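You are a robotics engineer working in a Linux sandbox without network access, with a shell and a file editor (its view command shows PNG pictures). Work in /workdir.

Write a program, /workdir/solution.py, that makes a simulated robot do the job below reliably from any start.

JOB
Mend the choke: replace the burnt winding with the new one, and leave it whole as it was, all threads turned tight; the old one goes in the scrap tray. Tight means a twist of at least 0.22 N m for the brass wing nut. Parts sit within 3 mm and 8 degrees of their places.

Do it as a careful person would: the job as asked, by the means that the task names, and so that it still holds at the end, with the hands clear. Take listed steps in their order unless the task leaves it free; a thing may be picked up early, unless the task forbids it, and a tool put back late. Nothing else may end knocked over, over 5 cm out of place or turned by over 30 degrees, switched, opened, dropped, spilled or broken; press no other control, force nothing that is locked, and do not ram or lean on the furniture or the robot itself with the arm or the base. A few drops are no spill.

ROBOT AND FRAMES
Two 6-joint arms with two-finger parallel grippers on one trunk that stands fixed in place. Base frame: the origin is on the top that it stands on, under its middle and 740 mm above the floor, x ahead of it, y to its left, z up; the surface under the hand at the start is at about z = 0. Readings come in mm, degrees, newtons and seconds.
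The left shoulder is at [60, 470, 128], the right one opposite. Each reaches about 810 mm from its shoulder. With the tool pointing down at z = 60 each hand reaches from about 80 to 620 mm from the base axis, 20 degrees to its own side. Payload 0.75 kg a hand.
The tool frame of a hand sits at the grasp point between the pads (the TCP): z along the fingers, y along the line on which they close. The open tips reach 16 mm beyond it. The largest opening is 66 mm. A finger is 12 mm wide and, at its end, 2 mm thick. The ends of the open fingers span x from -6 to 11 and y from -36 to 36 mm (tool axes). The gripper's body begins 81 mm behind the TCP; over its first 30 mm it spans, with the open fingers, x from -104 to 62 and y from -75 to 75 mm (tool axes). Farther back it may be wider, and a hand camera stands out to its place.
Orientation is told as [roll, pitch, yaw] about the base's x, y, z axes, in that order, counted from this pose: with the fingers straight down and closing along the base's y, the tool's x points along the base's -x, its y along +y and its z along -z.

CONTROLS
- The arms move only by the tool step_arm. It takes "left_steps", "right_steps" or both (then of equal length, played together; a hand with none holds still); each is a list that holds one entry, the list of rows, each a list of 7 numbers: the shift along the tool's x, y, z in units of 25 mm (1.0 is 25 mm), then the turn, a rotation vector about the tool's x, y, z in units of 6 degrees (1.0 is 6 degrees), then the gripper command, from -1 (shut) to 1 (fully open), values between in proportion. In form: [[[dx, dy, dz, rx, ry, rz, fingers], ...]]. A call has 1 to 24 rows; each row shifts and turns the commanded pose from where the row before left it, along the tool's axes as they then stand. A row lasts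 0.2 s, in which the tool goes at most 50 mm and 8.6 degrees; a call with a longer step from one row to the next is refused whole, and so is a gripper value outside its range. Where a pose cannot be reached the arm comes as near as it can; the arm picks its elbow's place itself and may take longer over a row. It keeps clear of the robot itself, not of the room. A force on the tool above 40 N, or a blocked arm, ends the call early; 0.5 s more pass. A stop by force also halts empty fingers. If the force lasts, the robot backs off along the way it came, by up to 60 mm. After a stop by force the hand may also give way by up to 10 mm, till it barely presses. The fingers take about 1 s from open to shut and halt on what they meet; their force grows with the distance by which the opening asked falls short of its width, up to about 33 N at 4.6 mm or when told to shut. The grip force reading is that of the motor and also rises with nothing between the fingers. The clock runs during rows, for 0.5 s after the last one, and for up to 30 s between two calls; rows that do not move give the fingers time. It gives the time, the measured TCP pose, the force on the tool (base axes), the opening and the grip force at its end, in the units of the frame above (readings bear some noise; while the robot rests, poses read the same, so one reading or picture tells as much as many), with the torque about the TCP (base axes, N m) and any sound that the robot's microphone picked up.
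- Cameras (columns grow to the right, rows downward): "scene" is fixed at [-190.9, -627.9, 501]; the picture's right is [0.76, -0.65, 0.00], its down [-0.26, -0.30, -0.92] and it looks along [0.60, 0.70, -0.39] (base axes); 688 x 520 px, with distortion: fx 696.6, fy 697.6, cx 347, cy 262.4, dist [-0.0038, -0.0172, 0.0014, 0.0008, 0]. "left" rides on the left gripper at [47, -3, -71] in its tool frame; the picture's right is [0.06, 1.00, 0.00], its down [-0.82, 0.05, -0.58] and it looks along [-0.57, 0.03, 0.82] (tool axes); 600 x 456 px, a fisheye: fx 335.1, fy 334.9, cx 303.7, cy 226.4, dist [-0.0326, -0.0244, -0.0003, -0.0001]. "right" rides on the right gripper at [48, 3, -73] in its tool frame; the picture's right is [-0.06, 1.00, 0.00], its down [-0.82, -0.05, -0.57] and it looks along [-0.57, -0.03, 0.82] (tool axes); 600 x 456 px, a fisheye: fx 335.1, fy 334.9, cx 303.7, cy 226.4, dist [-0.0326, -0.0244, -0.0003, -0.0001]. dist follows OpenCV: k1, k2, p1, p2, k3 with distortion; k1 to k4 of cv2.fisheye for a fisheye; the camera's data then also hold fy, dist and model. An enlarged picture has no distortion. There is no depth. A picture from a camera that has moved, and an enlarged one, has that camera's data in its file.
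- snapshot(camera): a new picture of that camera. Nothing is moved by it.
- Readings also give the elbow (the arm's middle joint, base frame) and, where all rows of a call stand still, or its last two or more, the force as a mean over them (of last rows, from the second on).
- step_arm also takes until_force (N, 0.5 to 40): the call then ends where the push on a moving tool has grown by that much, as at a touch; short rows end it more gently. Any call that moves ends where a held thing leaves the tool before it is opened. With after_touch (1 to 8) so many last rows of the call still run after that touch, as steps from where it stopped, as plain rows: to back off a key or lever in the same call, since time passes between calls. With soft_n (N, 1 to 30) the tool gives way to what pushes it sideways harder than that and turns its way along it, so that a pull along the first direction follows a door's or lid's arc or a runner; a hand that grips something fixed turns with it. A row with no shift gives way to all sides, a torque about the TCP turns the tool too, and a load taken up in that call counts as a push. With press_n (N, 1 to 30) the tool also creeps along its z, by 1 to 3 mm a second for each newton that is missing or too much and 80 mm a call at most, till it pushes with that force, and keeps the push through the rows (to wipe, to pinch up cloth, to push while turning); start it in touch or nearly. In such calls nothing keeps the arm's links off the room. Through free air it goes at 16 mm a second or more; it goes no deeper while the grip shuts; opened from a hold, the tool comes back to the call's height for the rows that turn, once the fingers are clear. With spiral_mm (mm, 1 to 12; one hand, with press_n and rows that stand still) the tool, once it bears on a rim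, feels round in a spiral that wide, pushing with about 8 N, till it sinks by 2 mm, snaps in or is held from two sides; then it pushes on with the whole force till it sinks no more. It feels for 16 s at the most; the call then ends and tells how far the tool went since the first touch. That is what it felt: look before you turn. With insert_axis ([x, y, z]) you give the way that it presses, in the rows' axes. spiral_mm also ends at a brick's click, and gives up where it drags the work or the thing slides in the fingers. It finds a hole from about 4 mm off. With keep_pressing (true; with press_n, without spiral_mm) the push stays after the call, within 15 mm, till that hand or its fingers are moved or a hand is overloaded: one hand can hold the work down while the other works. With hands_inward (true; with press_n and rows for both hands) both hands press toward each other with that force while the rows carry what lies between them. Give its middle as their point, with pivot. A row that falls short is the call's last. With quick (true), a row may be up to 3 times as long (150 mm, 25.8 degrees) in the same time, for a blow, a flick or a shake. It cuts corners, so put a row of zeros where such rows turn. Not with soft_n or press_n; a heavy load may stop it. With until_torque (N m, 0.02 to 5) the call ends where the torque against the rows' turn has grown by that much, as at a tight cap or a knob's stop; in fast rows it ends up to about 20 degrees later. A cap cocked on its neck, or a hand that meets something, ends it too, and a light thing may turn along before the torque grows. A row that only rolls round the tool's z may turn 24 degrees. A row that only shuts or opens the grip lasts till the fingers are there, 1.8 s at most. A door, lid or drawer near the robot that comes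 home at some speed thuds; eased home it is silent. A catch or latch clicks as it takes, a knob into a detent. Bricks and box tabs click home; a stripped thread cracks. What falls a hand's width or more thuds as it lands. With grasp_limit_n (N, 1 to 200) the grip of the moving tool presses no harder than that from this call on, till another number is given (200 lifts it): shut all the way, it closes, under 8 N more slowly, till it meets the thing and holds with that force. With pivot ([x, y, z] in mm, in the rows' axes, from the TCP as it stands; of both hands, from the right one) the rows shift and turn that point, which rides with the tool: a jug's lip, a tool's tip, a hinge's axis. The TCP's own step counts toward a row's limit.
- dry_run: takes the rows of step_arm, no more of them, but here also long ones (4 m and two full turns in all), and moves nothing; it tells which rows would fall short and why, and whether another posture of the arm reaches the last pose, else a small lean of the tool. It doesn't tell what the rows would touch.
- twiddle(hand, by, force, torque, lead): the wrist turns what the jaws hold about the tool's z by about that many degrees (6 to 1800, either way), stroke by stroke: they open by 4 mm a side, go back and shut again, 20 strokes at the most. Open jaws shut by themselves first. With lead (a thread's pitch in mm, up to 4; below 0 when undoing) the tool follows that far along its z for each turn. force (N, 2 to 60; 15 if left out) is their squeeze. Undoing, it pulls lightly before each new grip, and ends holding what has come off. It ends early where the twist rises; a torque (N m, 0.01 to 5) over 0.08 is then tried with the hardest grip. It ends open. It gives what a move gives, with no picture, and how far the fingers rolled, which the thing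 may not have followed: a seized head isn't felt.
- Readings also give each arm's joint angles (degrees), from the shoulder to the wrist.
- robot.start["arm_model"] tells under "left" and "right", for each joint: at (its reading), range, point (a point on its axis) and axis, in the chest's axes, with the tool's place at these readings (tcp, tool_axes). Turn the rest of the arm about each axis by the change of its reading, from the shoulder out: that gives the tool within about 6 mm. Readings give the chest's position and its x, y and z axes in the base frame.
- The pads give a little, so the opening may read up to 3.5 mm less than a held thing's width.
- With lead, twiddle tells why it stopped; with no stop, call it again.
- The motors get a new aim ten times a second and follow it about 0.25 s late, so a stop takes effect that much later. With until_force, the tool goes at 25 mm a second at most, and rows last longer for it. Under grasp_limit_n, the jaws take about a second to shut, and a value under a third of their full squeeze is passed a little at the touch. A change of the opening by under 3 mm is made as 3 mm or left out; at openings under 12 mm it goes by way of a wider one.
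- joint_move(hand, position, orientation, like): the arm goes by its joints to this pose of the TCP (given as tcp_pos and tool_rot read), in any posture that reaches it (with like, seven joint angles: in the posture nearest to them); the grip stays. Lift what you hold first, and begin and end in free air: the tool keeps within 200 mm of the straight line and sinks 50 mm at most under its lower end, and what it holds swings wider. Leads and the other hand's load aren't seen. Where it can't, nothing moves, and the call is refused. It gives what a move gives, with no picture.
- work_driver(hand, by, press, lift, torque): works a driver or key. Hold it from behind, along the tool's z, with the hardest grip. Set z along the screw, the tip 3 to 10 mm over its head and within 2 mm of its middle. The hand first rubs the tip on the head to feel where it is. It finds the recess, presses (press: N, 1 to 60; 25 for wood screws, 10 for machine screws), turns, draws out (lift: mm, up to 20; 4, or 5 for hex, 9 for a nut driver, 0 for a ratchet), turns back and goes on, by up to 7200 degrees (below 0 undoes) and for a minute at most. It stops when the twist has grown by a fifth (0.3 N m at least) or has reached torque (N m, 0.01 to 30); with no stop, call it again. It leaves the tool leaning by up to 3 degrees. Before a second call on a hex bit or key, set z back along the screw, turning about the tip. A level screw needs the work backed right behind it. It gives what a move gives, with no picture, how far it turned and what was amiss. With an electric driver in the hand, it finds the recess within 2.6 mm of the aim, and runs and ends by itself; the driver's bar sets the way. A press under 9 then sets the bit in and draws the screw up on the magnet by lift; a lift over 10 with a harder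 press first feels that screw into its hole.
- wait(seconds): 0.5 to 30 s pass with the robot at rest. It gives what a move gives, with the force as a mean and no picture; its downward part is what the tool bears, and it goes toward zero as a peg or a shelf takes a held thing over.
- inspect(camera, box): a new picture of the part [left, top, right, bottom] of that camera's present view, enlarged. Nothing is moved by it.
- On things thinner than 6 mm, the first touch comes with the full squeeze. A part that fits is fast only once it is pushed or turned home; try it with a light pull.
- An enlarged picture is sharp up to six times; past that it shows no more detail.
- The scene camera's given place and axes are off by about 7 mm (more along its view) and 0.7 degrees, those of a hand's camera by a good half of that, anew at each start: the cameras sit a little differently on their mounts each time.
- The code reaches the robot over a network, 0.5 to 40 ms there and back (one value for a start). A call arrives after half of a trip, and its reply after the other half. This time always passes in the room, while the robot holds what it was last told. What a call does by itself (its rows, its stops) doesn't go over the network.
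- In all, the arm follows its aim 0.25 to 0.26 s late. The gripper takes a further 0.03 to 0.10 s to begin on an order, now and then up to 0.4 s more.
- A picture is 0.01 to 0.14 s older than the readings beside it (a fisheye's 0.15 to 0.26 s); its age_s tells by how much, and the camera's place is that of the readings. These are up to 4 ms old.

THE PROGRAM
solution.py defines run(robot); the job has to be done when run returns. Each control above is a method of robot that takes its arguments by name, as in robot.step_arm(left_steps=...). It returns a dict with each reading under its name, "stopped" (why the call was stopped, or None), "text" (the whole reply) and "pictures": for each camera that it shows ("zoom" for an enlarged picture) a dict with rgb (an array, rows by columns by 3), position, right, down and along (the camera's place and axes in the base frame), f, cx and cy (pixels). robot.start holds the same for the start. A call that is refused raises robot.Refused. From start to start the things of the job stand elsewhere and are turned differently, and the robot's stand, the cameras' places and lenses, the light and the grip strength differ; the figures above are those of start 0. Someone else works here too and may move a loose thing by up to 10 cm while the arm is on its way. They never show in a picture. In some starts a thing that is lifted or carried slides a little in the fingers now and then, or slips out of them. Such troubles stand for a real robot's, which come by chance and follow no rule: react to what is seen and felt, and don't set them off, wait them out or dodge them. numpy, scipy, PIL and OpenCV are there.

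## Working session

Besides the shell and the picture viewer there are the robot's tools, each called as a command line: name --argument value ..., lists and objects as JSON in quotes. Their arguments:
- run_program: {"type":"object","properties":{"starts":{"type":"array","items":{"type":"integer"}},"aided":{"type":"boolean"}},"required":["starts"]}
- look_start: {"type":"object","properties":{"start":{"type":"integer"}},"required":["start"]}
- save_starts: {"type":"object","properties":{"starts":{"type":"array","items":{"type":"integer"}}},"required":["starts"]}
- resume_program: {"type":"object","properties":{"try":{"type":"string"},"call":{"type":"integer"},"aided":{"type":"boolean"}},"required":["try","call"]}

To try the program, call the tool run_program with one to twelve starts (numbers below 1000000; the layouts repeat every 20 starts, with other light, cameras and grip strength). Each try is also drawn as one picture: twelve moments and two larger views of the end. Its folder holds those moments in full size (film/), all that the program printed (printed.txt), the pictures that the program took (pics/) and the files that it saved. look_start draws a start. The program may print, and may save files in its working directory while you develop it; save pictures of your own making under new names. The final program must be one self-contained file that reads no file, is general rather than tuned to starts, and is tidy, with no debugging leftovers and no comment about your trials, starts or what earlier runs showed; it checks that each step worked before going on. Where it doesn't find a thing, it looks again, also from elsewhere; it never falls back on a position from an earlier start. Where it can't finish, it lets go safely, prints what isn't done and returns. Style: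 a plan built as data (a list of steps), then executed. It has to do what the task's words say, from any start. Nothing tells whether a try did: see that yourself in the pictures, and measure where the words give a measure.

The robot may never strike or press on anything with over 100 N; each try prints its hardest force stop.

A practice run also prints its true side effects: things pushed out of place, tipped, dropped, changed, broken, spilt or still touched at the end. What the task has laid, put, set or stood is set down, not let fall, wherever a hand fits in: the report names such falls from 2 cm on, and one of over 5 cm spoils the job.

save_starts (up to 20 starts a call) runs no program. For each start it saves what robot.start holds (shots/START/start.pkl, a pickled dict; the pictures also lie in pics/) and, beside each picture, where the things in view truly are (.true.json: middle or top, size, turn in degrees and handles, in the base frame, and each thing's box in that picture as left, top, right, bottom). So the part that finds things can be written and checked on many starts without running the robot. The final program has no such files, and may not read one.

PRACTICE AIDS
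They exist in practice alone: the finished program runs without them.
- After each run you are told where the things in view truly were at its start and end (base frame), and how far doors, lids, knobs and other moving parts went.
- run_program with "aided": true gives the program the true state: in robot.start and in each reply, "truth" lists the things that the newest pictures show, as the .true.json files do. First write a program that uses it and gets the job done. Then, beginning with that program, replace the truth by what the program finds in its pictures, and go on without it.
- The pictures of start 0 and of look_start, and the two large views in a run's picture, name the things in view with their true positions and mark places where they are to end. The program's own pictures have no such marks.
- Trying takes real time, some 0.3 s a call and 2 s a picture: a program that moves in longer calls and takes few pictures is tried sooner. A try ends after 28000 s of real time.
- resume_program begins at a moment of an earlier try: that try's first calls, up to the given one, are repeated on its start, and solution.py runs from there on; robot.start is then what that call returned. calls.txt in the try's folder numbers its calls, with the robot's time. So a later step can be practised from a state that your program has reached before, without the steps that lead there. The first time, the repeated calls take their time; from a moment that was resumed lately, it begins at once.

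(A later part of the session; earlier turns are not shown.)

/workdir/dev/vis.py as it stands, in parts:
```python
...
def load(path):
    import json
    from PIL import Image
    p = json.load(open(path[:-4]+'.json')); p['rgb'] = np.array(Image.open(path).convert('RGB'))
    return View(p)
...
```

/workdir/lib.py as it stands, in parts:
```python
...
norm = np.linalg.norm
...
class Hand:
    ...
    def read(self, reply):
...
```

```bash
cd /workdir && ls runs | tail -40 | tr '\n' ' '; cat dev/data.py; cat src/b_shapes.py; sed -n '/STEP seat yoke/,$p' runs/027_start118/log.txt | grep -v "drive\|locate" | cut -c1-200 | head -70
```

```text
024_start68 024_start69 024_start70 024_start71 025_start53 025_start75 025_start76 025_start77 025_start78 025_start79 025_start80 025_start81 025_start82 025_start83 025_start84 025_start85 026_start100 026_start101 026_start102 026_start103 026_start104 026_start105 026_start106 026_start107 026_start108 026_start109 026_start110 026_start111 027_start112 027_start113 027_start114 027_start115 027_start116 027_start117 027_start118 027_start119 027_start120 027_start121 027_start122 027_start123 import os; os.environ['OMP_NUM_THREADS']='1'
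import sys; sys.path.insert(0,'/workdir')
import pickle, numpy as np, cv2
from lib import *
np.set_printoptions(precision=2, suppress=True, linewidth=200)
def load(run):
    return {d['name'][:-4]:d for d in pickle.load(open(f'/workdir/runs/{run}/data.pkl','rb'))}
def sight_of(d):
    if 'sight' not in d:
        vs=[View({**p,'rgb':cv2.imdecode(p['rgb'],1)}) for p in d['pics']]
        s=Sight(vs[0],d['camera']); s.views=vs; d['sight']=s
    return d['sight']
def blinds_of(d,*but):
    P=make_parts()
    b=[(gripper_shape(round(d['opening'])),d['tool'],1.2)]+[(P[n].shape,T,0) for n,T in d['things'].items() if n not in but]
    return b if 'core' in but or d['choke'] is None else b+[(CORE,d['choke'],0)]
def overlay(sight, items, blinds=(), k=1, views=None):
    ims = []
    for v in views or sight.views:
        im = cv2.resize(v.image.clip(0,255).astype(np.uint8),None,fx=k,fy=k,interpolation=cv2.INTER_CUBIC)
        for i, (sh, T) in enumerate(items):
            P, H, W = sight.pieces(v, sh, T, list(blinds)+[(s,t,0) for s,t in items if t is not T])
            for a, b in zip(sight.pixels(v, apply(T, P-H*.3)), sight.pixels(v, apply(T, P+H*.3))):
                cv2.line(im, tuple((((a+.5)*k-.5)*16).astype(int)), tuple((((b+.5)*k-.5)*16).astype(int)), [(0,255,0),(0,255,255),(255,0,255)][min(i,2)], 1, cv2.LINE_AA, 4)
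        ims.append(cv2.copyMakeBorder(im, 0, int(600*k)-im.shape[0], 0, 0, 0))
    return np.hstack(ims)
def save(ims,cols=2,name='/tmp/m.png'):
    h=max(i.shape[0] for i in ims); w=max(i.shape[1] for i in ims)
    ims=[cv2.copyMakeBorder(i,0,h-i.shape[0],0,w-i.shape[1],0) for i in ims]
    while len(ims)%cols: ims.append(ims[0]*0)
    cv2.imwrite(name,np.vstack([np.hstack(ims[i:i+cols]) for i in range(0,len(ims),cols)])[...,::-1])
def scan(recs, make, x0, steps, doubt, but=None, T=None, rounds=3):
    """coordinate search on shape parameters"""
    def f(x):
        sh=make(*x); tot=0
        for d in recs:
            s=sight_of(d); t=d['T'] if T is None else T(d)
            fit=s.refine(s.views,sh,t,t,doubt,blinds_of(d,but or d['part']),widths=(2,1.2)); tot+=fit.score
        return tot/len(recs)
    x=np.array(x0,float); best=f(x); st=np.array(steps,float)
    for r in range(rounds):
        for i in range(len(x)):
            if not st[i]: continue
            for sg in (1,-1):
                imp=False
                while True:
                    y=x.copy(); y[i]+=sg*st[i]; v=f(y)
                    if v>best+1e-5: x,best,imp=y,v,True
                    else: break
                if imp: break
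        st/=2
    return x,best
STUD_X, STUD_TOP, LEG_X, LEG_TOP, PIN_TOP = 86.0, 127.0, 52.0, 74.0, 82.0
WINDING_Z, BAR_Z, BUSH_Z, NUT_Z, THREAD_Z = 26.0, 96.0, 105.0, 114.0, 120.3


def winding_solids(flange_tone, wire_tone, x=0.0, z=0.0):
    flange, at = rectangle(46, 48, 3, (x, 0)), (x, 0)
    return [prism(flange, z, z + 2.3, 1, flange_tone), prism(flange, z + 43.7, z + 46, 1, flange_tone),
            prism(rectangle(43, 45, 8, at), z + 2, z + 44, 0, wire_tone),
            prism(rectangle(43.9, 45.9, 8.4, at), z + 16.5, z + 29.6, 1, wire_tone)]


def winding_shape(flange_tone, wire_tone):
    hole = rectangle(23, 24.8)
    return Shape(winding_solids(flange_tone, wire_tone), [rim(hole, 46), rim(hole, 0, -1)])


def core_shape():
    solids = [prism(rectangle(203.4, 83), 0, 3.8), prism(rectangle(150, 47.2), 23.8, 26),
              prism(rectangle(150, 30), 3, 24, 0, PALE | DARK),
              prism(rectangle(22, 24), 26, LEG_TOP - 2, 0, PALE | DARK)]
    for side in (-1, 1):
        stud, leg = (side * STUD_X, 0), (side * LEG_X, 0)
        solids += winding_solids(PALE, RED | BRASS, side * LEG_X, WINDING_Z)
        solids += [prism(circle(2.5, leg), LEG_TOP - 2, PIN_TOP, 0), prism(circle(2.9, stud), 3, STUD_TOP - 1.5),
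                   prism(circle(2.9, stud), STUD_TOP - 1.5, STUD_TOP, top=circle(2, stud))]
    return Shape(solids)


def nut_shape():
    wing = [(6.8, 2.9), (12.6, 4.9), (16.7, 10.9), (16.7, 16.5), (14.5, 19.4), (10, 18.4), (4.9, 8.4)]
    wings = [Solid([(side * x, y, z) for x, z in wing for y in (-1.5, 1.5)], 1, BRASS) for side in (-1, 1)]
    return Shape([prism(circle(6.95), 0, 9, 1, BRASS)] + wings, [rim(circle(4), 9)])


def drilled(solid, radius, x, height):
    holes = [circle(radius, (side * x, 0)) for side in (-1, 1)]
    return Shape([solid], [rim(hole, z, up) for hole in holes for z, up in ((height, 1), (0, -1))])


def tray_shape():
    walls = [prism(rectangle(170, 3, at=(0, side * 58.5)), 0, 32, 0, RED | DARK) for side in (-1, 1)]
    walls += [prism(rectangle(3, 120, at=(side * 83.5, 0)), 0, 32, 0, RED | DARK) for side in (-1, 1)]
    return Shape([prism(rectangle(164, 114, 8), 0, 4, 0, RED)] + walls,
                 [rim(rectangle(170, 120, 9.5), 32), rim(rectangle(165.6, 115.6, 7.3), 32, 1, 0.5)])


CORE = core_shape()
NUT = nut_shape()
BUSH = Shape([prism(circle(8), 0, 9)])
BAR = drilled(prism(rectangle(192, 20, 3), 0, 9), 3.65, STUD_X, 9)
YOKE = drilled(prism(rectangle(126, 24), 0, 22, 1, PALE | DARK), 2.95, LEG_X, 22)
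NEW_WINDING = winding_shape(PALE, RED | BRASS)
BURNT_WINDING = winding_shape(DARK | PALE, DARK | PALE)
TRAY = tray_shape()


@lru_cache(None)
def gripper_shape(opening):
    """The fingers and the body in the tool's frame; the fingers' outline makes its edges."""
    solids, outline = [], []
    for side in (-1, 1):
        def at(x, y, z):
            return [x, side * (y + opening / 2), z]
        near, far, back = at(8.4, -0.1, 16), at(-1.65, -0.1, 16), at(8.4, 1.5, 16)
        shoulder, heel = at(17, 20.6, -27), at(-23.6, 6.1, -45)
        solids.append(Solid([near, far, back, at(-1.65, 1.5, 16), at(17, 4.3, -27), shoulder, heel,
                             at(-23.6, 25, -45), at(-26, 7, -56), at(19, 30, -56), at(19, 7, -56)], 0))
        knuckle = [(17, -30), (22, -35), (24.5, -41), (24, -48), (21, -80), (-21, -80), (-21, -50)]
        solids.append(Solid([at(x, y, z) for x, z in knuckle for y in (5.2, 29)], 0))
        outline += [a + b + [1, 0, -1, 1, 0, -1, 1, 1]
                    for a, b in ((near, far), (near, back), (back, shoulder), (far, heel))]
    solids.append(prism(rectangle(55, 150, at=(-5, 0)), -110, -81, 0, samples=400))
    return Shape(solids, [np.array(outline, float)])


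HOUSING = Shape([prism(rectangle(166, 70, at=(-21, 0)), -120, -81, 0, samples=600),
                 prism(rectangle(44, 44, at=(52, 0)), -100, -62, 0),
                 prism(rectangle(70, 80), -225, -120, 0, samples=400)])


STEP seat yoke call 480 t 764.0
move yoke left [363.45  75.48  74.  ] -94.55 slant 0.00 lean 0.54 0.00
  see yoke 0.86 193.74 [-0.69 -0.66  0.13 -0.03  0.02  0.22] o086.jpg err [-0.1  1.1  1.5] ttilt 0 at [476.  330.5   1.5] yaw -94.2 tilt 0.5
  see yoke 0.85 195.63 [ 0.2  -0.02 -0.19  0.01 -0.05  0.04] o087.jpg err [-0.2  0.9  1.3] ttilt 0 at [475.9 330.3   1.3] yaw -94.2 tilt 0.5
  see yoke 0.88 192.36 [-0.68 -0.17  0.47 -0.02  0.13 -0.04] o088.jpg err [-0.3  1.5  1.8] ttilt 0 at [475.8 330.9   1.8] yaw -94.2 tilt 0.5
  shut 23.70
  see yoke 0.89 193.59 [-0.26 -0.11  0.09 -0.17  0.02 -0.04] o089.jpg err [0.3 1.9 1.8] ttilt 0 at [476.4 330.2  16.8] yaw -94.2 tilt 0.7 held [-0.47  0.07 -0.83 -0.21 -0.08 -0.06]
  see yoke 0.90 193.86 [ 0.01  0.01  0.06  0.03  0.03 -0.02] o090.jpg err [ 0.6 -0.  -0.6] ttilt 1 at [364.   74.3  92.4] yaw -94.5 tilt 0.6 held [-0.45  0.07 -0.77 -0.18 -0.06 -0.08]
  line up [ 0.59 -1.18  5.41 -0.46 -0.43  0.03]
  see yoke 0.89 192.90 [-0.   -0.   -0.   -0.    0.01 -0.01] o091.jpg err [ 0.2 -0.2 -0.4] ttilt 0 at [363.6  75.3  87.6] yaw -94.6 tilt 0.1 held [-0.46  0.07 -0.77 -0.18 -0.05 -0.09]
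  line up [ 0.19 -0.17  0.58  0.03 -0.08 -0.09]
  lowered 74.00 [-0.38 -0.57  0.18 -0.21  0.09 -0.08]
  see yoke 0.77 197.60 [-0.39  0.01  0.29  0.2   0.34 -0.02] o092.jpg err [-0.4  0.7  0.1] ttilt 0 at [363.1  75.2  74.1] yaw -94.6 tilt 0.2
STEP seat bar call 517 t 809.8
move bar left [363.45  75.48  96.  ] -94.55 slant 0.00 lean 0.15 0.00
  see bar 0.86 215.44 [ 0.79  0.69  0.9   0.05 -0.13  0.2 ] o093.jpg err [-0.3  1.3 -0.1] ttilt 0 at [310.2 329.8   0.4] yaw -4.0 tilt 0.3
  see bar 0.83 214.17 [ 0.07 -0.25  0.05  0.03 -0.01 -0.22] o094.jpg err [-0.2  1.1 -0.1] ttilt 0 at [310.2 329.6   0.4] yaw -4.2 tilt 0.3
  see bar 0.84 215.94 [-0.22  0.15 -0.31  0.02 -0.04 -0.04] o095.jpg err [-0.4  1.2 -0.4] ttilt 0 at [310.  329.7   0.1] yaw -4.3 tilt 0.3
  shut 19.50
  see bar 0.85 203.99 [-0.28 -0.69 -0.04  0.    0.04 -0.02] o096.jpg err [-0.3  0.9  0.2] ttilt 0 at [310.2 329.4  14.7] yaw -4.3 tilt 0.4 held [-0.52  0.03  1.31 -0.24  0.07  0.01]
  see bar 0.84 204.31 [ 0.33 -0.02 -0.03 -0.22 -0.12 -0.03] o097.jpg err [-0.   1.   0.3] ttilt 1 at [363.5  75.4 139.8] yaw -94.8 tilt 1.2 held [-0.21  0.05  1.28 -0.46 -0.05 -0.02]
  line up [ 0.05 -0.06  7.8  -0.76 -0.99 -0.21]
  see bar 0.82 203.51 [-0.   -0.   -0.05 -0.    0.03 -0.01] o098.jpg err [-0.8  1.2  0.8] ttilt 0 at [363.6  74.6 131.3] yaw -94.4 tilt 0.1 held [-0.21  0.05  1.23 -0.47 -0.02 -0.03]
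  line up [ 0.17 -0.85 -0.67 -0.11 -0.01  0.1 ]
  see bar 0.81 203.53 [ 0.01  0.    0.03  0.   -0.02 -0.01] o099.jpg err [ 0.5  1.  -0. ] ttilt 0 at [363.9  75.4 132.5] yaw -94.7 tilt 0.2 held [-0.21  0.05  1.26 -0.46 -0.04 -0.03]
  line up [ 0.5  -0.07  0.46  0.02 -0.17 -0.13]
  see bar 0.81 203.56 [ 0.03  0.    0.01 -0.02 -0.02 -0.  ] o100.jpg err [ 0.1  1.2 -0.2] ttilt 0 at [363.5  75.6 132.3] yaw -94.4 tilt 0.1 held [-0.18  0.05  1.28 -0.48 -0.06 -0.03]
  line up [ 0.08  0.15  0.29  0.04 -0.11  0.13]
  lowered 120.00 [ 0.31 -0.45 27.75 -0.19 -0.02  0.09]
  lowered 120.00 [ 0.42 -0.26 23.12 -0.14 -0.15  0.07]
  lowered 96.00 [-0.14 -0.34 12.64 -0.84 -0.46  0.11]
  lowered 96.00 [ 0.38 -0.71 11.6  -1.06 -0.69  0.06]
  lowered 96.00 [ 0.36 -0.76 11.63 -1.32 -0.9   0.05]
  see bar 0.85 201.92 [ 0.28  0.01 -0.98  0.18  1.16 -0.04] o101.jpg err [-0.5 -0.4  0.3] ttilt 1 at [364.   76.1 134.8] yaw -94.6 tilt 0.9 held [ 0.28  0.04  0.24 -0.31  1.1  -0.07]
  line up [ 0.51  0.63  2.81  0.92 -0.07 -0.01]
  see bar 0.85 201.60 [ 0.04 -0.01 -0.03  0.03  0.01 -0.01] o102.jpg err [-0.3  0.4  0.4] ttilt 1 at [364.1  74.8 132.9] yaw -94.5 tilt 0.2 held [ 0.32  0.03  0.22 -0.28  1.11 -0.08]
  line up [ 0.63 -0.71  0.9  -0.22  0.02  0.02]
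  see bar 0.84 201.59 [-0.    0.    0.   -0.05  0.    0.  ] o103.jpg err [-0.9  0.1 -0. ] ttilt 1 at [363.6  75.6 131.5] yaw -94.6 tilt 0.2 held [ 0.32  0.04  0.22 -0.34  1.11 -0.08]
  line up [ 0.1   0.08 -0.55  0.13 -0.18 -0.03]
  lowered 120.00 [ 0.4  -0.16 24.07 -0.17  0.15  0.05]
  lowered 96.00 [ 0.29 -0.63 12.49 -1.   -0.55  0.12]
  lowered 96.00 [ 0.32 -0.6  12.38 -1.08 -0.63  0.06]
  see bar 0.85 198.83 [ 0.04 -0.   -0.08  0.08  0.94 -0.02] o104.jpg err [-0.3 -0.1  0.4] ttilt 1 at [364.2  75.4 131.9] yaw -94.5 tilt 0.9 held [ 0.49  0.02  0.1  -0.26  2.05 -0.1 ]
  line up [ 0.71 -0.11 -0.12  0.94 -0.09  0.01]
  see bar 0.85 198.73 [-0.03  0.    0.01 -0.01  0.01 -0.  ] o105.jpg err [-1.1  0.   0.3] ttilt 1 at [363.4  75.5 131.8] yaw -94.6 tilt 0.2 held [ 0.46  0.03  0.1  -0.27  2.06 -0.1 ]
  line up [-0.05  0.04 -0.16  0.14 -0.06 -0.03]
  lowered 120.00 [ 0.31  0.1  25.91  0.01 -0.15  0.01]
  lowered 120.00 [ 0.42 -0.53 23.3  -0.13 -0.05  0.05]
  lowered 96.00 [-0.32  0.2   0.16 -0.06  0.03 -0.12]
  see bar 0.91 61.68 [ -0.39   0.18 -11.93   0.4    1.22   0.15] o106.jpg err [-0.1  0.2  1.6] ttilt 0 at [363.4  75.7  84.1] yaw -94.5 tilt 1.1
move bar left [363.45  75.48  96.  ] -94.55 slant 0.00 lean 1.12 0.00
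  see bar 0.92 65.31 [-0.06 -0.16 -1.37 -0.78  0.06 -0.01] o107.jpg err [-0.1  0.   0.3] ttilt 0 at [363.3  75.5  82.8] yaw -94.5 tilt 0.5
  see bar 0.93 59.45 [ 0.19 -0.15 -0.49 -0.16  0.15 -0.12] o108.jpg err [ 0.1 -0.1 -0.2] ttilt 0 at [363.5  75.4  82.3] yaw -94.6 tilt 0.2
  shut 19.50
  see bar 0.85 204.01 [-0.17 -0.06  0.52 -0.14 -0.26 -0.16] o109.jpg err [-0.1  0.4 -0.4] ttilt 1 at [364.4  74.7 135.1] yaw -94.5 tilt 0.9 held [-0.33  0.02  0.54 -0.19 -0.27 -0.16]
  see bar 0.85 205.84 [-0.01  0.01  0.07 -0.04 -0.05  0.  ] o110.jpg err [-0.7  0.6  0.1] ttilt 1 at [363.7  74.  137.6] yaw -94.6 tilt 0.9 held [-0.35  0.03  0.62 -0.24 -0.32 -0.16]
  line up [ 0.22 -1.44  5.63 -0.7  -0.5  -0.04]
  see bar 0.83 205.81 [-0.01 -0.   -0.    0.05  0.01  0.  ] o111.jpg err [-0.9  0.1 -0.5] ttilt 1 at [363.6  75.6 131. ] yaw -94.6 tilt 0.1 held [-0.36  0.02  0.61 -0.19 -0.31 -0.16]
  line up [ 0.15  0.12 -1.03  0.12  0.04 -0.02]
  lowered 120.00 [ 1.13  0.27 24.41 -0.07 -0.06  0.1 ]
  lowered 96.00 [ 1.07  0.07 12.23 -0.6  -0.57  0.02]
  lowered 96.00 [ 1.1   0.02 12.13 -1.12 -0.89  0.07]
  see bar 0.84 201.67 [-0.04  0.01 -0.15  0.23  1.04  0.06] o112.jpg err [ 0.4  0.3 -0.2] ttilt 1 at [363.8  75.8 133.3] yaw -94.8 tilt 1.0 held [-0.25  0.    0.42  0.04  0.73 -0.1 ]
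  line up [ 0.37  0.33  1.26  1.    0.21 -0.26]
  see bar 0.84 201.65 [-0.   -0.01 -0.03  0.05  0.02 -0.01] o113.jpg err [0.4 0.  0.2] ttilt 1 at [363.9  75.5 134.7] yaw -94.6 tilt 0.2 held [-0.24 -0.01  0.39  0.09  0.75 -0.11]
  line up [ 0.42 -0.03  2.72  0.08 -0.15 -0.05]
  see bar 0.84 201.66 [-0.    0.01  0.03  0.   -0.02  0.  ] o114.jpg err [0.8 0.2 0.2] ttilt 1 at [363.2  75.7 131.7] yaw -94.6 tilt 0.1 held [-0.25 -0.    0.42  0.09  0.73 -0.11]
  line up [-0.21  0.18 -0.32  0.09  0.06 -0.03]
  lowered 120.00 [-0.06 -0.55 24.74 -0.19 -0.03 -0.01]
  lowered 120.00 [-0.07  0.3  20.93 -0.03  0.    0.02]
```

```bash
cd /workdir && cat src/c_vision.py
```

```text
# ---------------------------------------------------------------- pictures

FAINT = 0.03        # the relative contrast of an edge that counts half


class View:
    """One picture with its lens."""

    def __init__(self, picture):
        self.f = np.array([picture['f'], picture.get('fy', picture['f'])])
        self.c = np.array([picture['cx'], picture['cy']])
        self.bend = picture['dist'] if picture.get('model') == 'fisheye' else None
        axes = np.c_[picture['right'], picture['down'], picture['along']]
        self.told = rigid(pose(picture['position'], axes))
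        self.image = cv2.GaussianBlur(picture['rgb'].astype(np.float32), (0, 0), 0.7)
        self.size = np.array(self.image.shape[1::-1])
        self.maps = None

    def stretch(self, angle):
        k, a = self.bend, angle * angle
        return 1 + a * (k[0] + a * (k[1] + a * (k[2] + a * k[3])))

    def project(self, P):
        if self.bend is None:
            return P[..., :2] / np.maximum(P[..., 2:], 1.0) * self.f + self.c
        r = np.hypot(P[..., 0], P[..., 1]) + 1e-9
        angle = np.minimum(np.arctan2(r, P[..., 2]), 1.3)
        return P[..., :2] * (angle * self.stretch(angle) / r)[..., None] * self.f + self.c

    def inside(self, U):
        ok = ((U > 4) & (U < self.size - 5)).all(-1)
        return ok if self.bend is None else ok & (norm((U - self.c) / self.f, axis=-1) < 0.93)

    def sample(self, U):
        return cv2.remap(self.image, U.astype(np.float32), None, cv2.INTER_LINEAR, borderMode=cv2.BORDER_REPLICATE)

    def tones(self):
        """Sorts the pixels by how their colour differs from the table's."""
        L = np.log(cv2.GaussianBlur(self.image, (0, 0), 1.0) + 6)
        colour = np.dstack([L[..., 0] - L[..., 1], L[..., 1] - L[..., 2], L.mean(2)])
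        warm = (colour[..., 0] > 0.1) & (colour[..., 0] < 0.45) & (colour[..., 1] > 0.15) & (colour[..., 2] > 3.9)
        red, yellow, light = (colour - (np.median(colour[warm], 0) if warm.any() else 0)).transpose(2, 0, 1)
        return np.select([light < -1.05, red > 0.27, yellow > 0.17, (red < -0.075) | (yellow < -0.15)],
                         [DARK, RED, BRASS, PALE], WOOD).astype(np.uint8)

    def edge_maps(self):
        """How strong the edges of each of eight directions are near each pixel, from coarse to fine."""
        if self.maps is None:
            image = cv2.GaussianBlur(self.image, (0, 0), 1.0)
            grey = image.mean(2, keepdims=True)
            image = np.concatenate([grey, 1.4 * (image - grey)], 2)
            gx, gy = cv2.Sobel(image, cv2.CV_32F, 1, 0) / 8, cv2.Sobel(image, cv2.CV_32F, 0, 1) / 8
            xx, xy, yy = (gx * gx).sum(2), (gx * gy).sum(2), (gy * gy).sum(2)
            power, angle = (xx + yy) / (grey[..., 0] + 40) ** 2, np.arctan2(2 * xy, xx - yy)
            layers = [power / (power + FAINT ** 2) * np.maximum(0, np.cos(angle - k * math.pi / 4)) ** 2
                      for k in range(8)]
            self.maps = [np.stack([cv2.GaussianBlur(cv2.dilate(m, np.ones((r, r))), (0, 0), r / 2) for m in layers])
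                         for r in (9, 5, 3)]
        return self.maps

    def edges_across(self, U, along, reach):
        """The edges met on a line across each piece: the line's direction, their offsets and strengths."""
        across = np.c_[-along[:, 1], along[:, 0]] / (norm(along, axis=1)[:, None] + 1e-9)
        steps = np.arange(-reach - 2, reach + 3.0)
        grid = (U[:, None, None] + along[:, None, None] * np.linspace(-0.8, 0.8, 5)[:, None, None]
                + across[:, None, None] * steps[:, None])
        profile = self.sample(grid.reshape(len(U), -1, 2)).reshape(len(U), 5, -1, 3).mean(1)
        slope = (profile[:, 2:] - profile[:, :-2]) / 2
        grey = slope.mean(2, keepdims=True)
        g = np.sqrt(grey[..., 0] ** 2 + 2 * ((slope - grey) ** 2).sum(2))
        a, b, c = g[:, :-2], g[:, 1:-1], g[:, 2:]
        power = (b / (profile[:, 2:-2].mean(2) + 40)) ** 2
        strength = np.where((b >= a) & (b > c), power / (power + FAINT ** 2), 0)
        return across, steps[2:-2] + (strength > 0) * 0.5 * (a - c) / np.minimum(a - 2 * b + c, -1e-6), strength


class Fit:
    """Where a shape was seen: its pose, the offset from the guess, the share of its edges that were
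    found, the amount of edge in view and the information matrix of the offset."""

    def __init__(self, T, offset, score=0.0, amount=0.0, information=np.zeros((6, 6))):
        self.T, self.offset, self.score, self.amount, self.information = rigid(T), offset, score, amount, information


class Sight:
    """Pictures from one place of a camera, the wide one first.  `blinds` lists what may hide a shape,
    as (shape, pose, margin)."""

    def __init__(self, view, camera):
        self.views, self.camera, self.shows_choke = [view], camera, False

    def pixels(self, view, P):
        return view.project(apply(inv(self.camera), P))

    def visible(self, shape, T, P, blinds):
        eye = apply(inv(T), self.camera[:3, 3])
        P = P + (eye - P) * (0.8 / norm(eye - P, axis=1))[:, None]
        ok = ~shape.hides(eye, P, -0.05)
        for other, at, margin in blinds:
            M = inv(at) @ T
            ok[ok] = ~other.hides(apply(M, eye), apply(M, P[ok]), margin)
        return ok

    def pieces(self, view, shape, T, blinds, length=10.0):
        """The visible edges cut into pieces of so many pixels: their middles, half lengths and weights."""
        eye, E = apply(inv(T), self.camera[:3, 3]), shape.edges
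        one, two = [((eye - E[:, :3]) * E[:, k:k + 3]).sum(1) > 0 for k in (6, 9)]
        E = E[(one != two) | (one & (E[:, 12] > 0))]
        A, run = E[:, :3], E[:, 3:6] - E[:, :3]
        ray = A + run / 2 - eye
        seen = norm(np.cross(run, ray), axis=1) / (ray * ray).sum(1) * view.f[0]
        count = np.clip(np.round(seen / length), 1, 120).astype(int)
        i = np.repeat(np.arange(len(E)), count)
        k = np.arange(len(i)) - np.repeat(np.cumsum(count) - count, count)
        H = run[i] / count[i, None] / 2
        P, W = A[i] + H * (2 * k[:, None] + 1), E[i, 13] * np.minimum(1, (seen / count)[i] / length)
        ok = view.inside(self.pixels(view, apply(T, P))) & (W > 0.03)
        ok[ok] = self.visible(shape, T, P[ok], blinds)
        return P[ok], H[ok], W[ok]

    def search(self, view, shape, guess, pivot, doubt, blinds, seed=0):
        """The likely offset (about the pivot, of covariance `doubt`) at which most edges agree."""
        P, H, W = self.pieces(view, shape, guess, blinds, 12.0)
        if len(P) < 4:
            return np.zeros(6)
        rng = np.random.default_rng(seed)
        if len(P) > 200:
            k = rng.choice(len(P), 200, replace=False, p=W / W.sum())
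            P, H, W = P[k], H[k], np.ones(200)
        direction = direction_of(self.pixels(view, apply(guess, P + H)) - self.pixels(view, apply(guess, P)))
        Q, M, root = apply(inv(pivot) @ guess, P), inv(self.camera) @ pivot, np.linalg.cholesky(doubt)
        Z = np.vstack([np.zeros(6), rng.normal(size=(2500, 6)) * 1.2])
        for scale, step in ((0, 0.3), (0, 0.15), (1, 0.1), (1, 0.05), (2, 0.03), (2, 0)):
            D = Z @ root.T
            U = view.project(Q @ (M[:3, :3] @ turn(D[:, 3:])).transpose(0, 2, 1) + apply(M, D[:, :3])[:, None])
            U = U.round().astype(int).clip(0, view.size - 1)
            score = view.edge_maps()[scale][direction, U[..., 1], U[..., 0]] @ W / W.sum() - 0.004 * (Z * Z).sum(1)
            best = Z[np.argsort(-score)[:30]]
            Z = np.vstack([best, np.repeat(best, 20, 0) + rng.normal(size=(600, 6)) * step])
        return root @ best[0]

    def refine(self, views, shape, guess, pivot, doubt, blinds, offset=np.zeros(6), widths=(4, 2.5, 1.5, 1)):
        """Draws the shape's edges onto the pictures' edges, looking ever nearer to them."""
        M, prior = inv(pivot) @ guess, np.linalg.inv(doubt)
        for width in widths:
            T, found = pivot @ twist(offset) @ M, []
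            nudged = [pivot @ twist(offset + e) @ M for e in np.eye(6) * 0.01]
            for view in views:
                P, H, W = self.pieces(view, shape, T, blinds)
                if len(P) > 2:
                    U = self.pixels(view, apply(T, P))
                    along = self.pixels(view, apply(T, P + H)) - U
                    across, at, strength = view.edges_across(U, along, int(2.5 * width + 2))
                    J = [((self.pixels(view, apply(N, P)) - U) * across).sum(1) / 0.01 for N in nudged]
                    found.append((np.array(J).T, at, strength, W))
            if not found:
                return Fit(guess, np.zeros(6))
            J, at, strength, W = map(np.concatenate, zip(*found))
            step = np.zeros(6)
            for _ in range(5):
                belief = strength * np.exp(-0.5 * ((at - (J @ step)[:, None]) / width) ** 2)
                total = belief.sum(1)
                weighted = J.T * (W * total / (total + 0.15) / width ** 2)
                information = weighted @ J
                step = np.linalg.solve(information + prior,
                                       weighted @ ((belief * at).sum(1) / (total + 1e-9)) - prior @ offset)
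            offset = offset + step
        score = W @ (strength * np.exp(-0.5 * ((at - (J @ step)[:, None]) / 1.3) ** 2)).max(1) / W.sum()
        return Fit(pivot @ twist(offset) @ M, offset, score, W.sum(), information)

    def fit(self, shape, guess, pivot, doubt, blinds=(), searches=1):
        """The best of the fits that start from the guess itself and from some searches round it."""
        fits = []
        for k in range(searches + 1):
            start = self.search(self.views[0], shape, guess, pivot, doubt, blinds, k) if k else np.zeros(6)
            fit = self.refine(self.views[:1], shape, guess, pivot, doubt, blinds, start)
            if len(self.views) > 1:
                fit = self.refine(self.views, shape, guess, pivot, doubt, blinds, fit.offset, (4, 2.5, 1.5, 1.2))
            fits.append(fit)
        return max(fits, key=lambda f: f.score - 0.002 * f.offset @ np.linalg.solve(doubt, f.offset))

    def tones_at(self, tones, P):
        U = self.pixels(self.views[0], P)
        V = U.round().astype(int).clip(0, self.views[0].size - 1)
        return np.where(self.views[0].inside(U), tones[V[..., 1], V[..., 0]], HIDDEN)

    def unexplained(self, blinds):
        """The picture's tones, with all that is known blotted out."""
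        view = self.views[0]
        tones = view.tones()
        for shape, T, _ in blinds:
            for solid in shape.solids:
                U = self.pixels(view, apply(T, np.vstack([solid.corners, solid.skin])))
                outline = cv2.convexHull(U.astype(np.int32))
                cv2.fillConvexPoly(tones, outline, HIDDEN)
                cv2.polylines(tones, [outline], True, HIDDEN, 5)
        return tones

    def hunt(self, shape, rests, tones, count=4):
        """Likely poses, judged by the tones, of a shape that lies anywhere on the table in one of the rests."""
        step = min(8, shape.radius / 4)
        places = table_grid(np.arange(110, 620, step), np.arange(-440, 441, step))
        places = places[self.tones_at(tones, places + [0, 0, shape.middle[2]]) & np.bitwise_or.reduce(shape.tones) > 0]
        near, found = table_grid(*[np.linspace(-1.6, 1.6, 31) * (shape.radius + 8)] * 2), []
        for rest in rests if len(places) else ():
            eye = apply(inv(rest), self.camera[:3, 3] - np.median(places, 0))
            front = np.flatnonzero(self.visible(shape, pose(np.median(places, 0)) @ rest, shape.points, ()))
            front = front[::len(front) // 80 + 1]
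            ring = near[shape.hides(eye, apply(inv(rest), near), 12) & ~shape.hides(eye, apply(inv(rest), near), 3)]
            seen = self.tones_at(tones, places[:, None] + apply(rest, shape.points[front]))
            around = self.tones_at(tones, places[:, None] + ring[::len(ring) // 50 + 1])
            score = ((seen & shape.tones[front] > 0) * 1.0 - (seen == WOOD)).mean(1) + 0.5 * (around == WOOD).mean(1)
            found += [(score[k], pose(places[k]) @ rest) for k in np.argsort(-score)[:60] if score[k] > 0.45]
        best = []
        for _, T in sorted(found, key=lambda f: -f[0]):
            if len(best) < count and all(norm(gap(T, B)[:3]) > shape.radius / 2
                                         or norm(gap(T, B)[3:]) > 20 for B in best):
                best.append(T)
        return best

    def find(self, shape, rests, blinds, height=2.0, tilt=0.7):
        """The pose of a shape that lies anywhere in view, or None; so unsure are its height and tilt."""
        tones, fits = self.unexplained(blinds), []
        for T in self.hunt(shape, rests, tones):
            reach = min(10, shape.radius / 3)
            for scale in (1, 0.7, 0.4):
                doubt = spread(reach, reach, height, tilt, tilt, 0.01 if shape is BUSH else 9) * scale ** 2
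                fit = self.fit(shape, T, pose(apply(T, shape.middle)), doubt, blinds, 2)
                T = fit.T
            front = self.visible(shape, T, shape.points, ())
            seen = self.tones_at(tones, apply(T, shape.points[front]))
            in_view, right = (seen != HIDDEN).mean(), (seen & shape.tones[front] > 0).mean()
            note('    candidate', fit.score, fit.amount, in_view, right / (in_view + 1e-6), T[:3, 3], yaw_of(T))
            if fit.score > 0.6 and in_view > (0.4 if fit.amount > 150 else 0.6) and right > 0.55 * in_view:
                fits.append(fit)
                if fit.score > 0.68 and fit.amount > 150:
                    break
        return max(fits, key=lambda f: f.score).T if fits else None


class Evidence:
    """What a picture says for or against points and edges that would belong to none of the known things."""

    def __init__(self, sight, blinds):
        self.view, self.back = sight.views[0], inv(sight.camera)
        self.eye, self.tones = sight.camera[:3, 3], self.view.tones()
        self.known = sight.unexplained(blinds) == HIDDEN
        self.depth = np.full(self.known.shape, np.inf, np.float32)
        depth, strange = self.depth.copy(), np.ones((8, *self.known.shape), np.float32)
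        for shape, T, _ in blinds[1:]:
            _, pixel, seen = self.pixels(apply(T, shape.points))
            np.minimum.at(depth, pixel, np.where(seen, norm(apply(T, shape.points) - self.eye, axis=1) + 20, np.inf))
            P, H, _ = sight.pieces(self.view, shape, T, [blind for blind in blinds if blind[1] is not T])
            A, B = [sight.pixels(self.view, apply(T, ends)) for ends in (P - H, P + H)]
            for a, b, k in zip(A.round().astype(int), B.round().astype(int), direction_of(B - A)):
                for layer in (k - 1, k, k + 1):
                    cv2.line(strange[layer % 8], a, b, 0.35, 7)
        self.depth[self.known] = cv2.erode(depth, np.ones((11, 11)))[self.known]
        self.depth[sight.unexplained(blinds[:1]) == HIDDEN] = 0
        self.edges = [(edges * strange - 0.25).astype(np.float16) for edges in self.view.edge_maps()]
        self.view.maps = None

    def pixels(self, P):
        """Where the points fall in the picture, their pixels, and whether they can be seen."""
        Q = apply(self.back, P)
        U = self.view.project(Q)
        pixel = tuple(np.moveaxis(U.round().astype(int).clip(0, self.view.size - 1), -1, 0)[::-1])
        return U, pixel, self.view.inside(U) & (norm(Q, axis=-1) < self.depth[pixel])

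    def by_tones(self, P, tones):
        _, pixel, seen = self.pixels(P)
        return (seen * np.where(self.tones[pixel] & tones > 0, 1 - 0.7 * self.known[pixel], -1)).mean(1)

    def by_edges(self, A, B, normals, scale):
        (U, pixel, seen), V = self.pixels(A), self.view.project(apply(self.back, B))
        front = np.logical_or(*[((self.eye - A) * normal).sum(2) > 0 for normal in normals])
        return (self.edges[scale][(direction_of(V - U), *pixel)] * seen * front).sum(1, float) / (front.sum(1) + 1)


class Rummage:
    """The search for a shape that lies anyhow: on its side, leaning, or on other things.  Random poses are
    laid on the ground, and those that agree best with all the evidence are bred.  Poses are kept as arrays:
    R of the shape's axes and p of its middle."""

    def __init__(self, evidence, shape, ground):
        self.evidence, self.shape, self.ground = evidence, shape, ground
        self.rng = np.random.default_rng(len(evidence))
        skin = np.vstack([np.c_[s.skin - shape.middle, np.full(len(s.skin), s.tone)] for s in shape.solids])
        skin = self.rng.choice(skin, 40, replace=False)
        self.skin, self.tone = skin[:, :3], skin[:, 3].astype(int)
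        E = shape.edges[shape.edges[:, 12] > 0]
        length = np.r_[0, np.cumsum(norm(E[:, 3:6] - E[:, :3], axis=1))]
        k, share = np.divmod(np.interp((np.arange(90) + 0.5) / 90 * length[-1], length, np.arange(len(length))), 1)
        E = E[k.astype(int)]
        run, self.normals = E[:, 3:6] - E[:, :3], (E[:, 6:9], E[:, 9:12])
        self.edge, self.run = E[:, :3] + run * share[:, None] - shape.middle, run / norm(run, axis=1)[:, None]

    def scatter(self, last, n=10000):
        """Poses on the ground, most of them near the last one, and their scores."""
        rng = self.rng
        p = np.where(rng.random((n, 1)) < 0.6, apply(last, self.shape.middle) + rng.normal(size=(n, 3)) * [50, 50, 0],
                     rng.uniform([110, -440, 0], [660, 440, 0], (n, 3)))
        yaw = np.where(rng.random(n) < 0.4, yaw_of(last) + 12 * rng.normal(size=n), rng.uniform(0, 360, n))
        tilt = rng.normal(size=(n, 2)) * rng.choice([0, 8, 30], (n, 2)) + rng.choice([0, 0, 90], (n, 1)) * [1, 0]
        R = Rotation.from_euler('xyz', np.c_[tilt, yaw], degrees=True).as_matrix()
        p[:, 2] += self.ground.lack(placed(R, p, self.skin), 0)
        return R, p, sum(e.by_tones(placed(R, p, self.skin[:12]), self.tone[:12]) for e in self.evidence)

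    def score(self, R, p, scale):
        P, A, B = [placed(R, p, points) for points in (self.skin, self.edge, self.edge + self.run)]
        normals, sunk = [placed(R, 0 * p, normal) for normal in self.normals], self.ground.lack(P, 0)
        at_robots_feet = (p[:, 0] < 100) | (np.hypot(p[:, 0] - 60, abs(p[:, 1]) - 470) < 170)
        return (sum(e.by_edges(A, B, normals, scale) + 0.3 * e.by_tones(P, self.tone) for e in self.evidence)
                - 0.02 * (sunk - 3).clip(0) + 0.005 * sunk.clip(None, 0) - len(self.evidence) * at_robots_feet)

    def breed(self, R, p, score, keep, step, scale):
        """Variations on the best poses, each of another kind, and their scores."""
        order, size = np.argsort(-score)[:30000], np.ptp(self.shape.points, axis=0)
        axis = R[order, :, 0] * np.sign(R[order, :1, 0])
        kind = np.c_[p[order] / (8 + size[0] / 16), 5 * axis, 2 * abs(R[order, 2, 2])]
        best = order[np.sort(np.unique(kind.round(), axis=0, return_index=True)[1])[:keep]]
        parents = np.tile(best, max(2, 3000 // keep))
        D = self.rng.normal(size=(len(parents), 6)) * self.rng.uniform(0, step, (len(parents), 1))
        D[:len(best)] = 0
        p = p[parents] + np.einsum('nij,nj->ni', R[parents], D[:, :3] * (2 + size / 20))
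        R = R[parents] @ turn(np.degrees(D[:, 3:] * 5 / [size[1], size[0], size[0]]))
        return R, p, self.score(R, p, scale)

    def poses(self, last, count=4):
        R, p, score = map(np.concatenate, zip(*[self.scatter(last) for _ in range(24)]))
        for stage in [(4000, 2, 0), (1000, 2, 0)] + [(250, 1.5, 0)] * 4 + [(100, 0.8, 1)] * 4 + [(50, 0.4, 2)] * 3:
            R, p, score = self.breed(R, p, score, *stage)
        best = []
        for i in np.argsort(-score):
            if len(best) < count and all(norm(p[i] - p[k]) > self.shape.radius / 4
                                         or abs(R[i].T @ R[k]).diagonal().min() < 0.96 for k in best):
                best.append(i)
        note('  rummage', score[best], p[best].round())
        return [pose(p[i], R[i]) @ pose(-self.shape.middle) for i in best]


def polish(looks, shape, T):
    """Fits a shape to one (sight, blinds) after another; gives the mean score and the pose."""
    for scale in (1, 0.25):
        fits = []
        for sight, blinds in looks:
            doubt = spread(3, 3, 3, 6, 4, 0.01 if shape is BUSH else 4) * scale
            fits.append(sight.fit(shape, T, T @ pose(shape.middle), doubt, blinds, int(scale)))
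            if fits[-1].score > 0.45 and fits[-1].amount > 20:
                T = fits[-1].T
    return sum(fit.score * fit.amount for fit in fits) / (sum(fit.amount for fit in fits) + 10), T


def placed(R, p, P):
    return P @ R.transpose(0, 2, 1) + p[:, None]


def direction_of(along):
    """Which of the eight edge maps belongs to an edge that runs this way in the picture."""
    return np.round(np.arctan2(along[..., 0], -along[..., 1]) / np.pi * 8).astype(int) % 8


def table_grid(xs, ys):
    x, y = np.meshgrid(xs, ys)
    return np.c_[x.ravel(), y.ravel(), np.zeros(x.size)]
```

```bash
cd /workdir && cat > dev/jumps.py <<'E'
import pickle, glob, sys, numpy as np, re
for d in sorted(sum([glob.glob(f'/workdir/runs/{r}_*') for r in sys.argv[1:]],[])):
    try: C=pickle.load(open(d+'/calls.pkl','rb'))
    except Exception: continue
    steps=[(int(m.group(2)),m.group(1)) for m in re.finditer(r'STEP (.*) call (\d+)',open(d+'/log.txt').read())]
    last={}; out=[]
    for n,(k,kw,r) in enumerate(C,1):
        tr=r.get('truth')
        if not tr or k not in('snapshot','inspect'): continue
        tips=[np.array(r[h+'_tcp_pos']) for h in('left','right') if h+'_tcp_pos' in r]
        for t in tr:
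            if 'centre' not in t: continue
            c=np.array(t['centre'],float); nm=t['name']
            if nm.startswith(('brass','white')): continue
            if nm in last:
                n0,c0=last[nm]
                if np.linalg.norm(c-c0)>12:
                    st=[s for a,s in steps if a<=n][-1]; st0=[s for a,s in steps if a<=n0][-1:] or ['']
                    key={'laminated':'yoke','clamp':'bar','burnt':'burnt','winding':'new'}.get(nm.split()[0],'xx')
                    if key not in st and key not in st0[0]: out.append(f'{nm[:9]} {n0}->{n} [{st}] {c0.round()} -> {c.round()} d={np.linalg.norm((c-c0)[:2]):.0f}')
            last[nm]=(n,c)
    print(d[14:], *out, sep='\n    ' if out else '')
E
python3 dev/jumps.py 020 022 024 025 027 2>&1 | cut -c1-170 | head -120
```

```text
020_start47
    winding 1->1 [survey] [370. 122.  49.] -> [411. 247.  23.] d=132
    winding 1->1 [survey] [411. 247.  23.] -> [370.  18.  49.] d=233
    winding 1->2 [survey] [370.  18.  49.] -> [370. 122.  49.] d=104
    winding 2->2 [survey] [370. 122.  49.] -> [411. 247.  23.] d=132
    winding 2->2 [survey] [411. 247.  23.] -> [370.  18.  49.] d=233
    winding 2->3 [survey] [370.  18.  49.] -> [370. 122.  49.] d=104
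    winding 3->3 [survey] [370. 122.  49.] -> [411. 247.  23.] d=132
    winding 3->3 [survey] [411. 247.  23.] -> [370.  18.  49.] d=233
    winding 3->4 [survey] [370.  18.  49.] -> [370. 122.  49.] d=104
    winding 4->4 [survey] [370. 122.  49.] -> [411. 247.  23.] d=132
    winding 4->4 [survey] [411. 247.  23.] -> [370.  18.  49.] d=233
    winding 4->5 [survey] [370.  18.  49.] -> [370. 122.  49.] d=104
    winding 5->5 [survey] [370. 122.  49.] -> [411. 247.  23.] d=132
    winding 5->5 [survey] [411. 247.  23.] -> [370.  18.  49.] d=233
    winding 5->8 [survey] [370.  18.  49.] -> [370. 122.  49.] d=104
    winding 8->8 [survey] [370. 122.  49.] -> [411. 247.  23.] d=132
    winding 8->8 [survey] [411. 247.  23.] -> [370.  18.  49.] d=233
    winding 8->10 [survey] [370.  18.  49.] -> [370. 122.  49.] d=104
    winding 10->10 [survey] [370. 122.  49.] -> [411. 247.  23.] d=132
    winding 10->10 [survey] [411. 247.  23.] -> [370.  18.  49.] d=233
    winding 10->11 [survey] [370.  18.  49.] -> [370. 122.  49.] d=104
    winding 11->11 [survey] [370. 122.  49.] -> [411. 247.  23.] d=132
    winding 11->11 [survey] [411. 247.  23.] -> [370.  18.  49.] d=233
    winding 11->13 [survey] [370.  18.  49.] -> [370. 122.  49.] d=104
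    winding 13->13 [survey] [370. 122.  49.] -> [411. 247.  23.] d=132
    winding 13->13 [survey] [411. 247.  23.] -> [370.  18.  49.] d=233
    winding 13->14 [survey] [370.  18.  49.] -> [370. 122.  49.] d=104
    winding 14->14 [survey] [370. 122.  49.] -> [411. 247.  23.] d=132
    winding 14->14 [survey] [411. 247.  23.] -> [370.  18.  49.] d=233
    winding 14->17 [survey] [370.  18.  49.] -> [370. 122.  49.] d=104
    winding 17->17 [survey] [370. 122.  49.] -> [411. 247.  23.] d=132
    winding 17->17 [survey] [411. 247.  23.] -> [370.  18.  49.] d=233
    winding 17->19 [survey] [370.  18.  49.] -> [370. 122.  49.] d=104
    winding 19->19 [survey] [370. 122.  49.] -> [411. 247.  23.] d=132
    winding 19->19 [survey] [411. 247.  23.] -> [370.  18.  49.] d=233
    winding 19->20 [survey] [370.  18.  49.] -> [370. 122.  49.] d=104
    winding 20->20 [survey] [370. 122.  49.] -> [411. 247.  23.] d=132
    winding 20->20 [survey] [411. 247.  23.] -> [370.  18.  49.] d=233
    winding 20->22 [undo left nut] [370.  18.  49.] -> [370. 122.  49.] d=104
    winding 22->22 [undo left nut] [370. 122.  49.] -> [411. 247.  23.] d=132
    winding 22->22 [undo left nut] [411. 247.  23.] -> [370.  18.  49.] d=233
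    winding 22->25 [undo left nut] [370.  18.  49.] -> [370. 122.  49.] d=104
    winding 25->25 [undo left nut] [370. 122.  49.] -> [411. 247.  23.] d=132
    winding 25->25 [undo left nut] [411. 247.  23.] -> [370.  18.  49.] d=233
    winding 25->26 [undo left nut] [370.  18.  49.] -> [370. 122.  49.] d=104
    winding 26->26 [undo left nut] [370. 122.  49.] -> [411. 247.  23.] d=132
    winding 26->26 [undo left nut] [411. 247.  23.] -> [370.  18.  49.] d=233
    winding 26->28 [undo left nut] [370.  18.  49.] -> [370. 122.  49.] d=104
    winding 28->28 [undo left nut] [370. 122.  49.] -> [411. 247.  23.] d=132
    winding 28->28 [undo left nut] [411. 247.  23.] -> [370.  18.  49.] d=233
    winding 28->34 [undo left nut] [370.  18.  49.] -> [370. 122.  49.] d=104
    winding 34->34 [undo left nut] [370. 122.  49.] -> [411. 247.  23.] d=132
    winding 34->34 [undo left nut] [411. 247.  23.] -> [370.  18.  49.] d=233
    winding 34->40 [undo left nut] [370.  18.  49.] -> [370. 122.  49.] d=104
    winding 40->40 [undo left nut] [370. 122.  49.] -> [411. 247.  23.] d=132
    winding 40->40 [undo left nut] [411. 247.  23.] -> [370.  18.  49.] d=233
    winding 40->46 [undo left nut] [370.  18.  49.] -> [370. 122.  49.] d=104
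    winding 46->46 [undo left nut] [370. 122.  49.] -> [411. 247.  23.] d=132
    winding 46->46 [undo left nut] [411. 247.  23.] -> [370.  18.  49.] d=233
    winding 46->52 [undo left nut] [370.  18.  49.] -> [370. 122.  49.] d=104
    winding 52->52 [undo left nut] [370. 122.  49.] -> [411. 247.  23.] d=132
    winding 52->52 [undo left nut] [411. 247.  23.] -> [370.  18.  49.] d=233
    winding 52->58 [undo left nut] [370.  18.  49.] -> [370. 122.  49.] d=104
    winding 58->58 [undo left nut] [370. 122.  49.] -> [411. 247.  23.] d=132
    winding 58->58 [undo left nut] [411. 247.  23.] -> [370.  18.  49.] d=233
    winding 58->64 [undo left nut] [370.  18.  49.] -> [370. 122.  49.] d=104
    winding 64->64 [undo left nut] [370. 122.  49.] -> [411. 247.  23.] d=132
    winding 64->64 [undo left nut] [411. 247.  23.] -> [370.  18.  49.] d=233
    winding 64->70 [undo left nut] [370.  18.  49.] -> [370. 122.  49.] d=104
    winding 70->70 [undo left nut] [370. 122.  49.] -> [411. 247.  23.] d=132
    winding 70->70 [undo left nut] [411. 247.  23.] -> [370.  18.  49.] d=233
    winding 70->75 [undo left nut] [370.  18.  49.] -> [370. 122.  49.] d=104
    winding 75->75 [undo left nut] [370. 122.  49.] -> [411. 247.  23.] d=132
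    winding 75->75 [undo left nut] [411. 247.  23.] -> [370.  18.  49.] d=233
    winding 75->82 [undo left nut] [370.  18.  49.] -> [370. 122.  49.] d=104
    winding 82->82 [undo left nut] [370. 122.  49.] -> [411. 247.  23.] d=132
    winding 82->82 [undo left nut] [411. 247.  23.] -> [370.  18.  49.] d=233
    winding 82->88 [undo left nut] [370.  18.  49.] -> [370. 122.  49.] d=104
    winding 88->88 [undo left nut] [370. 122.  49.] -> [411. 247.  23.] d=132
    winding 88->88 [undo left nut] [411. 247.  23.] -> [370.  18.  49.] d=233
    winding 88->94 [undo left nut] [370.  18.  49.] -> [370. 122.  49.] d=104
    winding 94->94 [undo left nut] [370. 122.  49.] -> [411. 247.  23.] d=132
    winding 94->94 [undo left nut] [411. 247.  23.] -> [370.  18.  49.] d=233
    winding 94->100 [undo left nut] [370.  18.  49.] -> [370. 122.  49.] d=104
    winding 100->100 [undo left nut] [370. 122.  49.] -> [411. 247.  23.] d=132
    winding 100->100 [undo left nut] [411. 247.  23.] -> [370.  18.  49.] d=233
    winding 100->107 [undo left nut] [370.  18.  49.] -> [370. 122.  49.] d=104
    winding 107->107 [undo left nut] [370. 122.  49.] -> [411. 247.  23.] d=132
    winding 107->107 [undo left nut] [411. 247.  23.] -> [370.  18.  49.] d=233
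    winding 107->114 [undo left nut] [370.  18.  49.] -> [370. 122.  49.] d=104
    winding 114->114 [undo left nut] [370. 122.  49.] -> [411. 247.  23.] d=132
    winding 114->114 [undo left nut] [411. 247.  23.] -> [370.  18.  49.] d=233
    winding 114->115 [park left nut] [370.  18.  49.] -> [370. 122.  49.] d=104
    winding 115->115 [park left nut] [370. 122.  49.] -> [411. 247.  23.] d=132
    winding 115->115 [park left nut] [411. 247.  23.] -> [370.  18.  49.] d=233
    winding 115->117 [park left nut] [370.  18.  49.] -> [370. 122.  49.] d=104
    winding 117->117 [park left nut] [370. 122.  49.] -> [411. 247.  23.] d=132
    winding 117->117 [park left nut] [411. 247.  23.] -> [370.  18.  49.] d=233
    winding 117->118 [park left nut] [370.  18.  49.] -> [370. 122.  49.] d=104
    winding 118->118 [park left nut] [370. 122.  49.] -> [411. 247.  23.] d=132
    winding 118->118 [park left nut] [411. 247.  23.] -> [370.  18.  49.] d=233
    winding 118->125 [park left nut] [370.  18.  49.] -> [370. 122.  49.] d=104
    winding 125->125 [park left nut] [370. 122.  49.] -> [411. 247.  23.] d=132
    winding 125->125 [park left nut] [411. 247.  23.] -> [370.  18.  49.] d=233
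    winding 125->126 [park left bush] [370.  18.  49.] -> [370. 122.  49.] d=104
    winding 126->126 [park left bush] [370. 122.  49.] -> [411. 247.  23.] d=132
    winding 126->126 [park left bush] [411. 247.  23.] -> [370.  18.  49.] d=233
    winding 126->130 [park left bush] [370.  18.  49.] -> [370. 122.  49.] d=104
    winding 130->130 [park left bush] [370. 122.  49.] -> [411. 247.  23.] d=132
    winding 130->130 [park left bush] [411. 247.  23.] -> [370.  18.  49.] d=233
    winding 130->131 [park left bush] [370.  18.  49.] -> [370. 122.  49.] d=104
    winding 131->131 [park left bush] [370. 122.  49.] -> [411. 247.  23.] d=132
    winding 131->131 [park left bush] [411. 247.  23.] -> [370.  18.  49.] d=233
    winding 131->133 [park left bush] [370.  18.  49.] -> [370. 122.  49.] d=104
    winding 133->133 [park left bush] [370. 122.  49.] -> [411. 247.  23.] d=132
    winding 133->133 [park left bush] [411. 247.  23.] -> [370.  18.  49.] d=233
    winding 133->134 [park left bush] [370.  18.  49.] -> [370. 122.  49.] d=104
    winding 134->134 [park left bush] [370. 122.  49.] -> [411. 247.  23.] d=132
    winding 134->134 [park left bush] [411. 247.  23.] -> [370.  18.  49.] d=233
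```

```bash
cd /workdir && cat > dev/jumps.py <<'E'
import pickle, glob, sys, numpy as np, re
for d in sorted(sum([glob.glob(f'/workdir/runs/{r}_*') for r in sys.argv[1:]],[])):
    try: C=pickle.load(open(d+'/calls.pkl','rb'))
    except Exception: continue
    steps=[(int(m.group(2)),m.group(1)) for m in re.finditer(r'STEP (.*) call (\d+)',open(d+'/log.txt').read())]
    seen={}; out=[]
    for n,(k,kw,r) in enumerate(C,1):
        tr=r.get('truth')
        if not tr or k not in('snapshot',): continue
        st=([s for a,s in steps if a<n] or ['survey'])[-1]
        for t in tr:
            if 'centre' not in t: continue
            c=np.array(t['centre'],float); nm=t['name']
            L=seen.setdefault(nm,[])
            key={'laminated':'yoke','clamp':'bar','burnt':'burnt','winding':'new','brass':'nut','white':'bush'}.get(nm.split()[0],'xx')
            if L and st!='survey' and min(np.linalg.norm(c-p) for p in L)>12 and key not in st:
                out.append(f'{nm[:9]} call {n} [{st}] {L[-1].round()} -> {c.round()}')
            L.append(c)
    if out: print(d[14:], *out[:3], sep='\n    ')
E
python3 dev/jumps.py 020 022 024 025 027 2>&1 | cut -c1-130 | head -70
```

```text
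025_start80
    brass win call 309 [park yoke] [ 249. -138.   10.] -> [345. 172.  10.]
027_start118
    laminated call 568 [seat bar] [370.  69.  85.] -> [485.  74.  11.]
```

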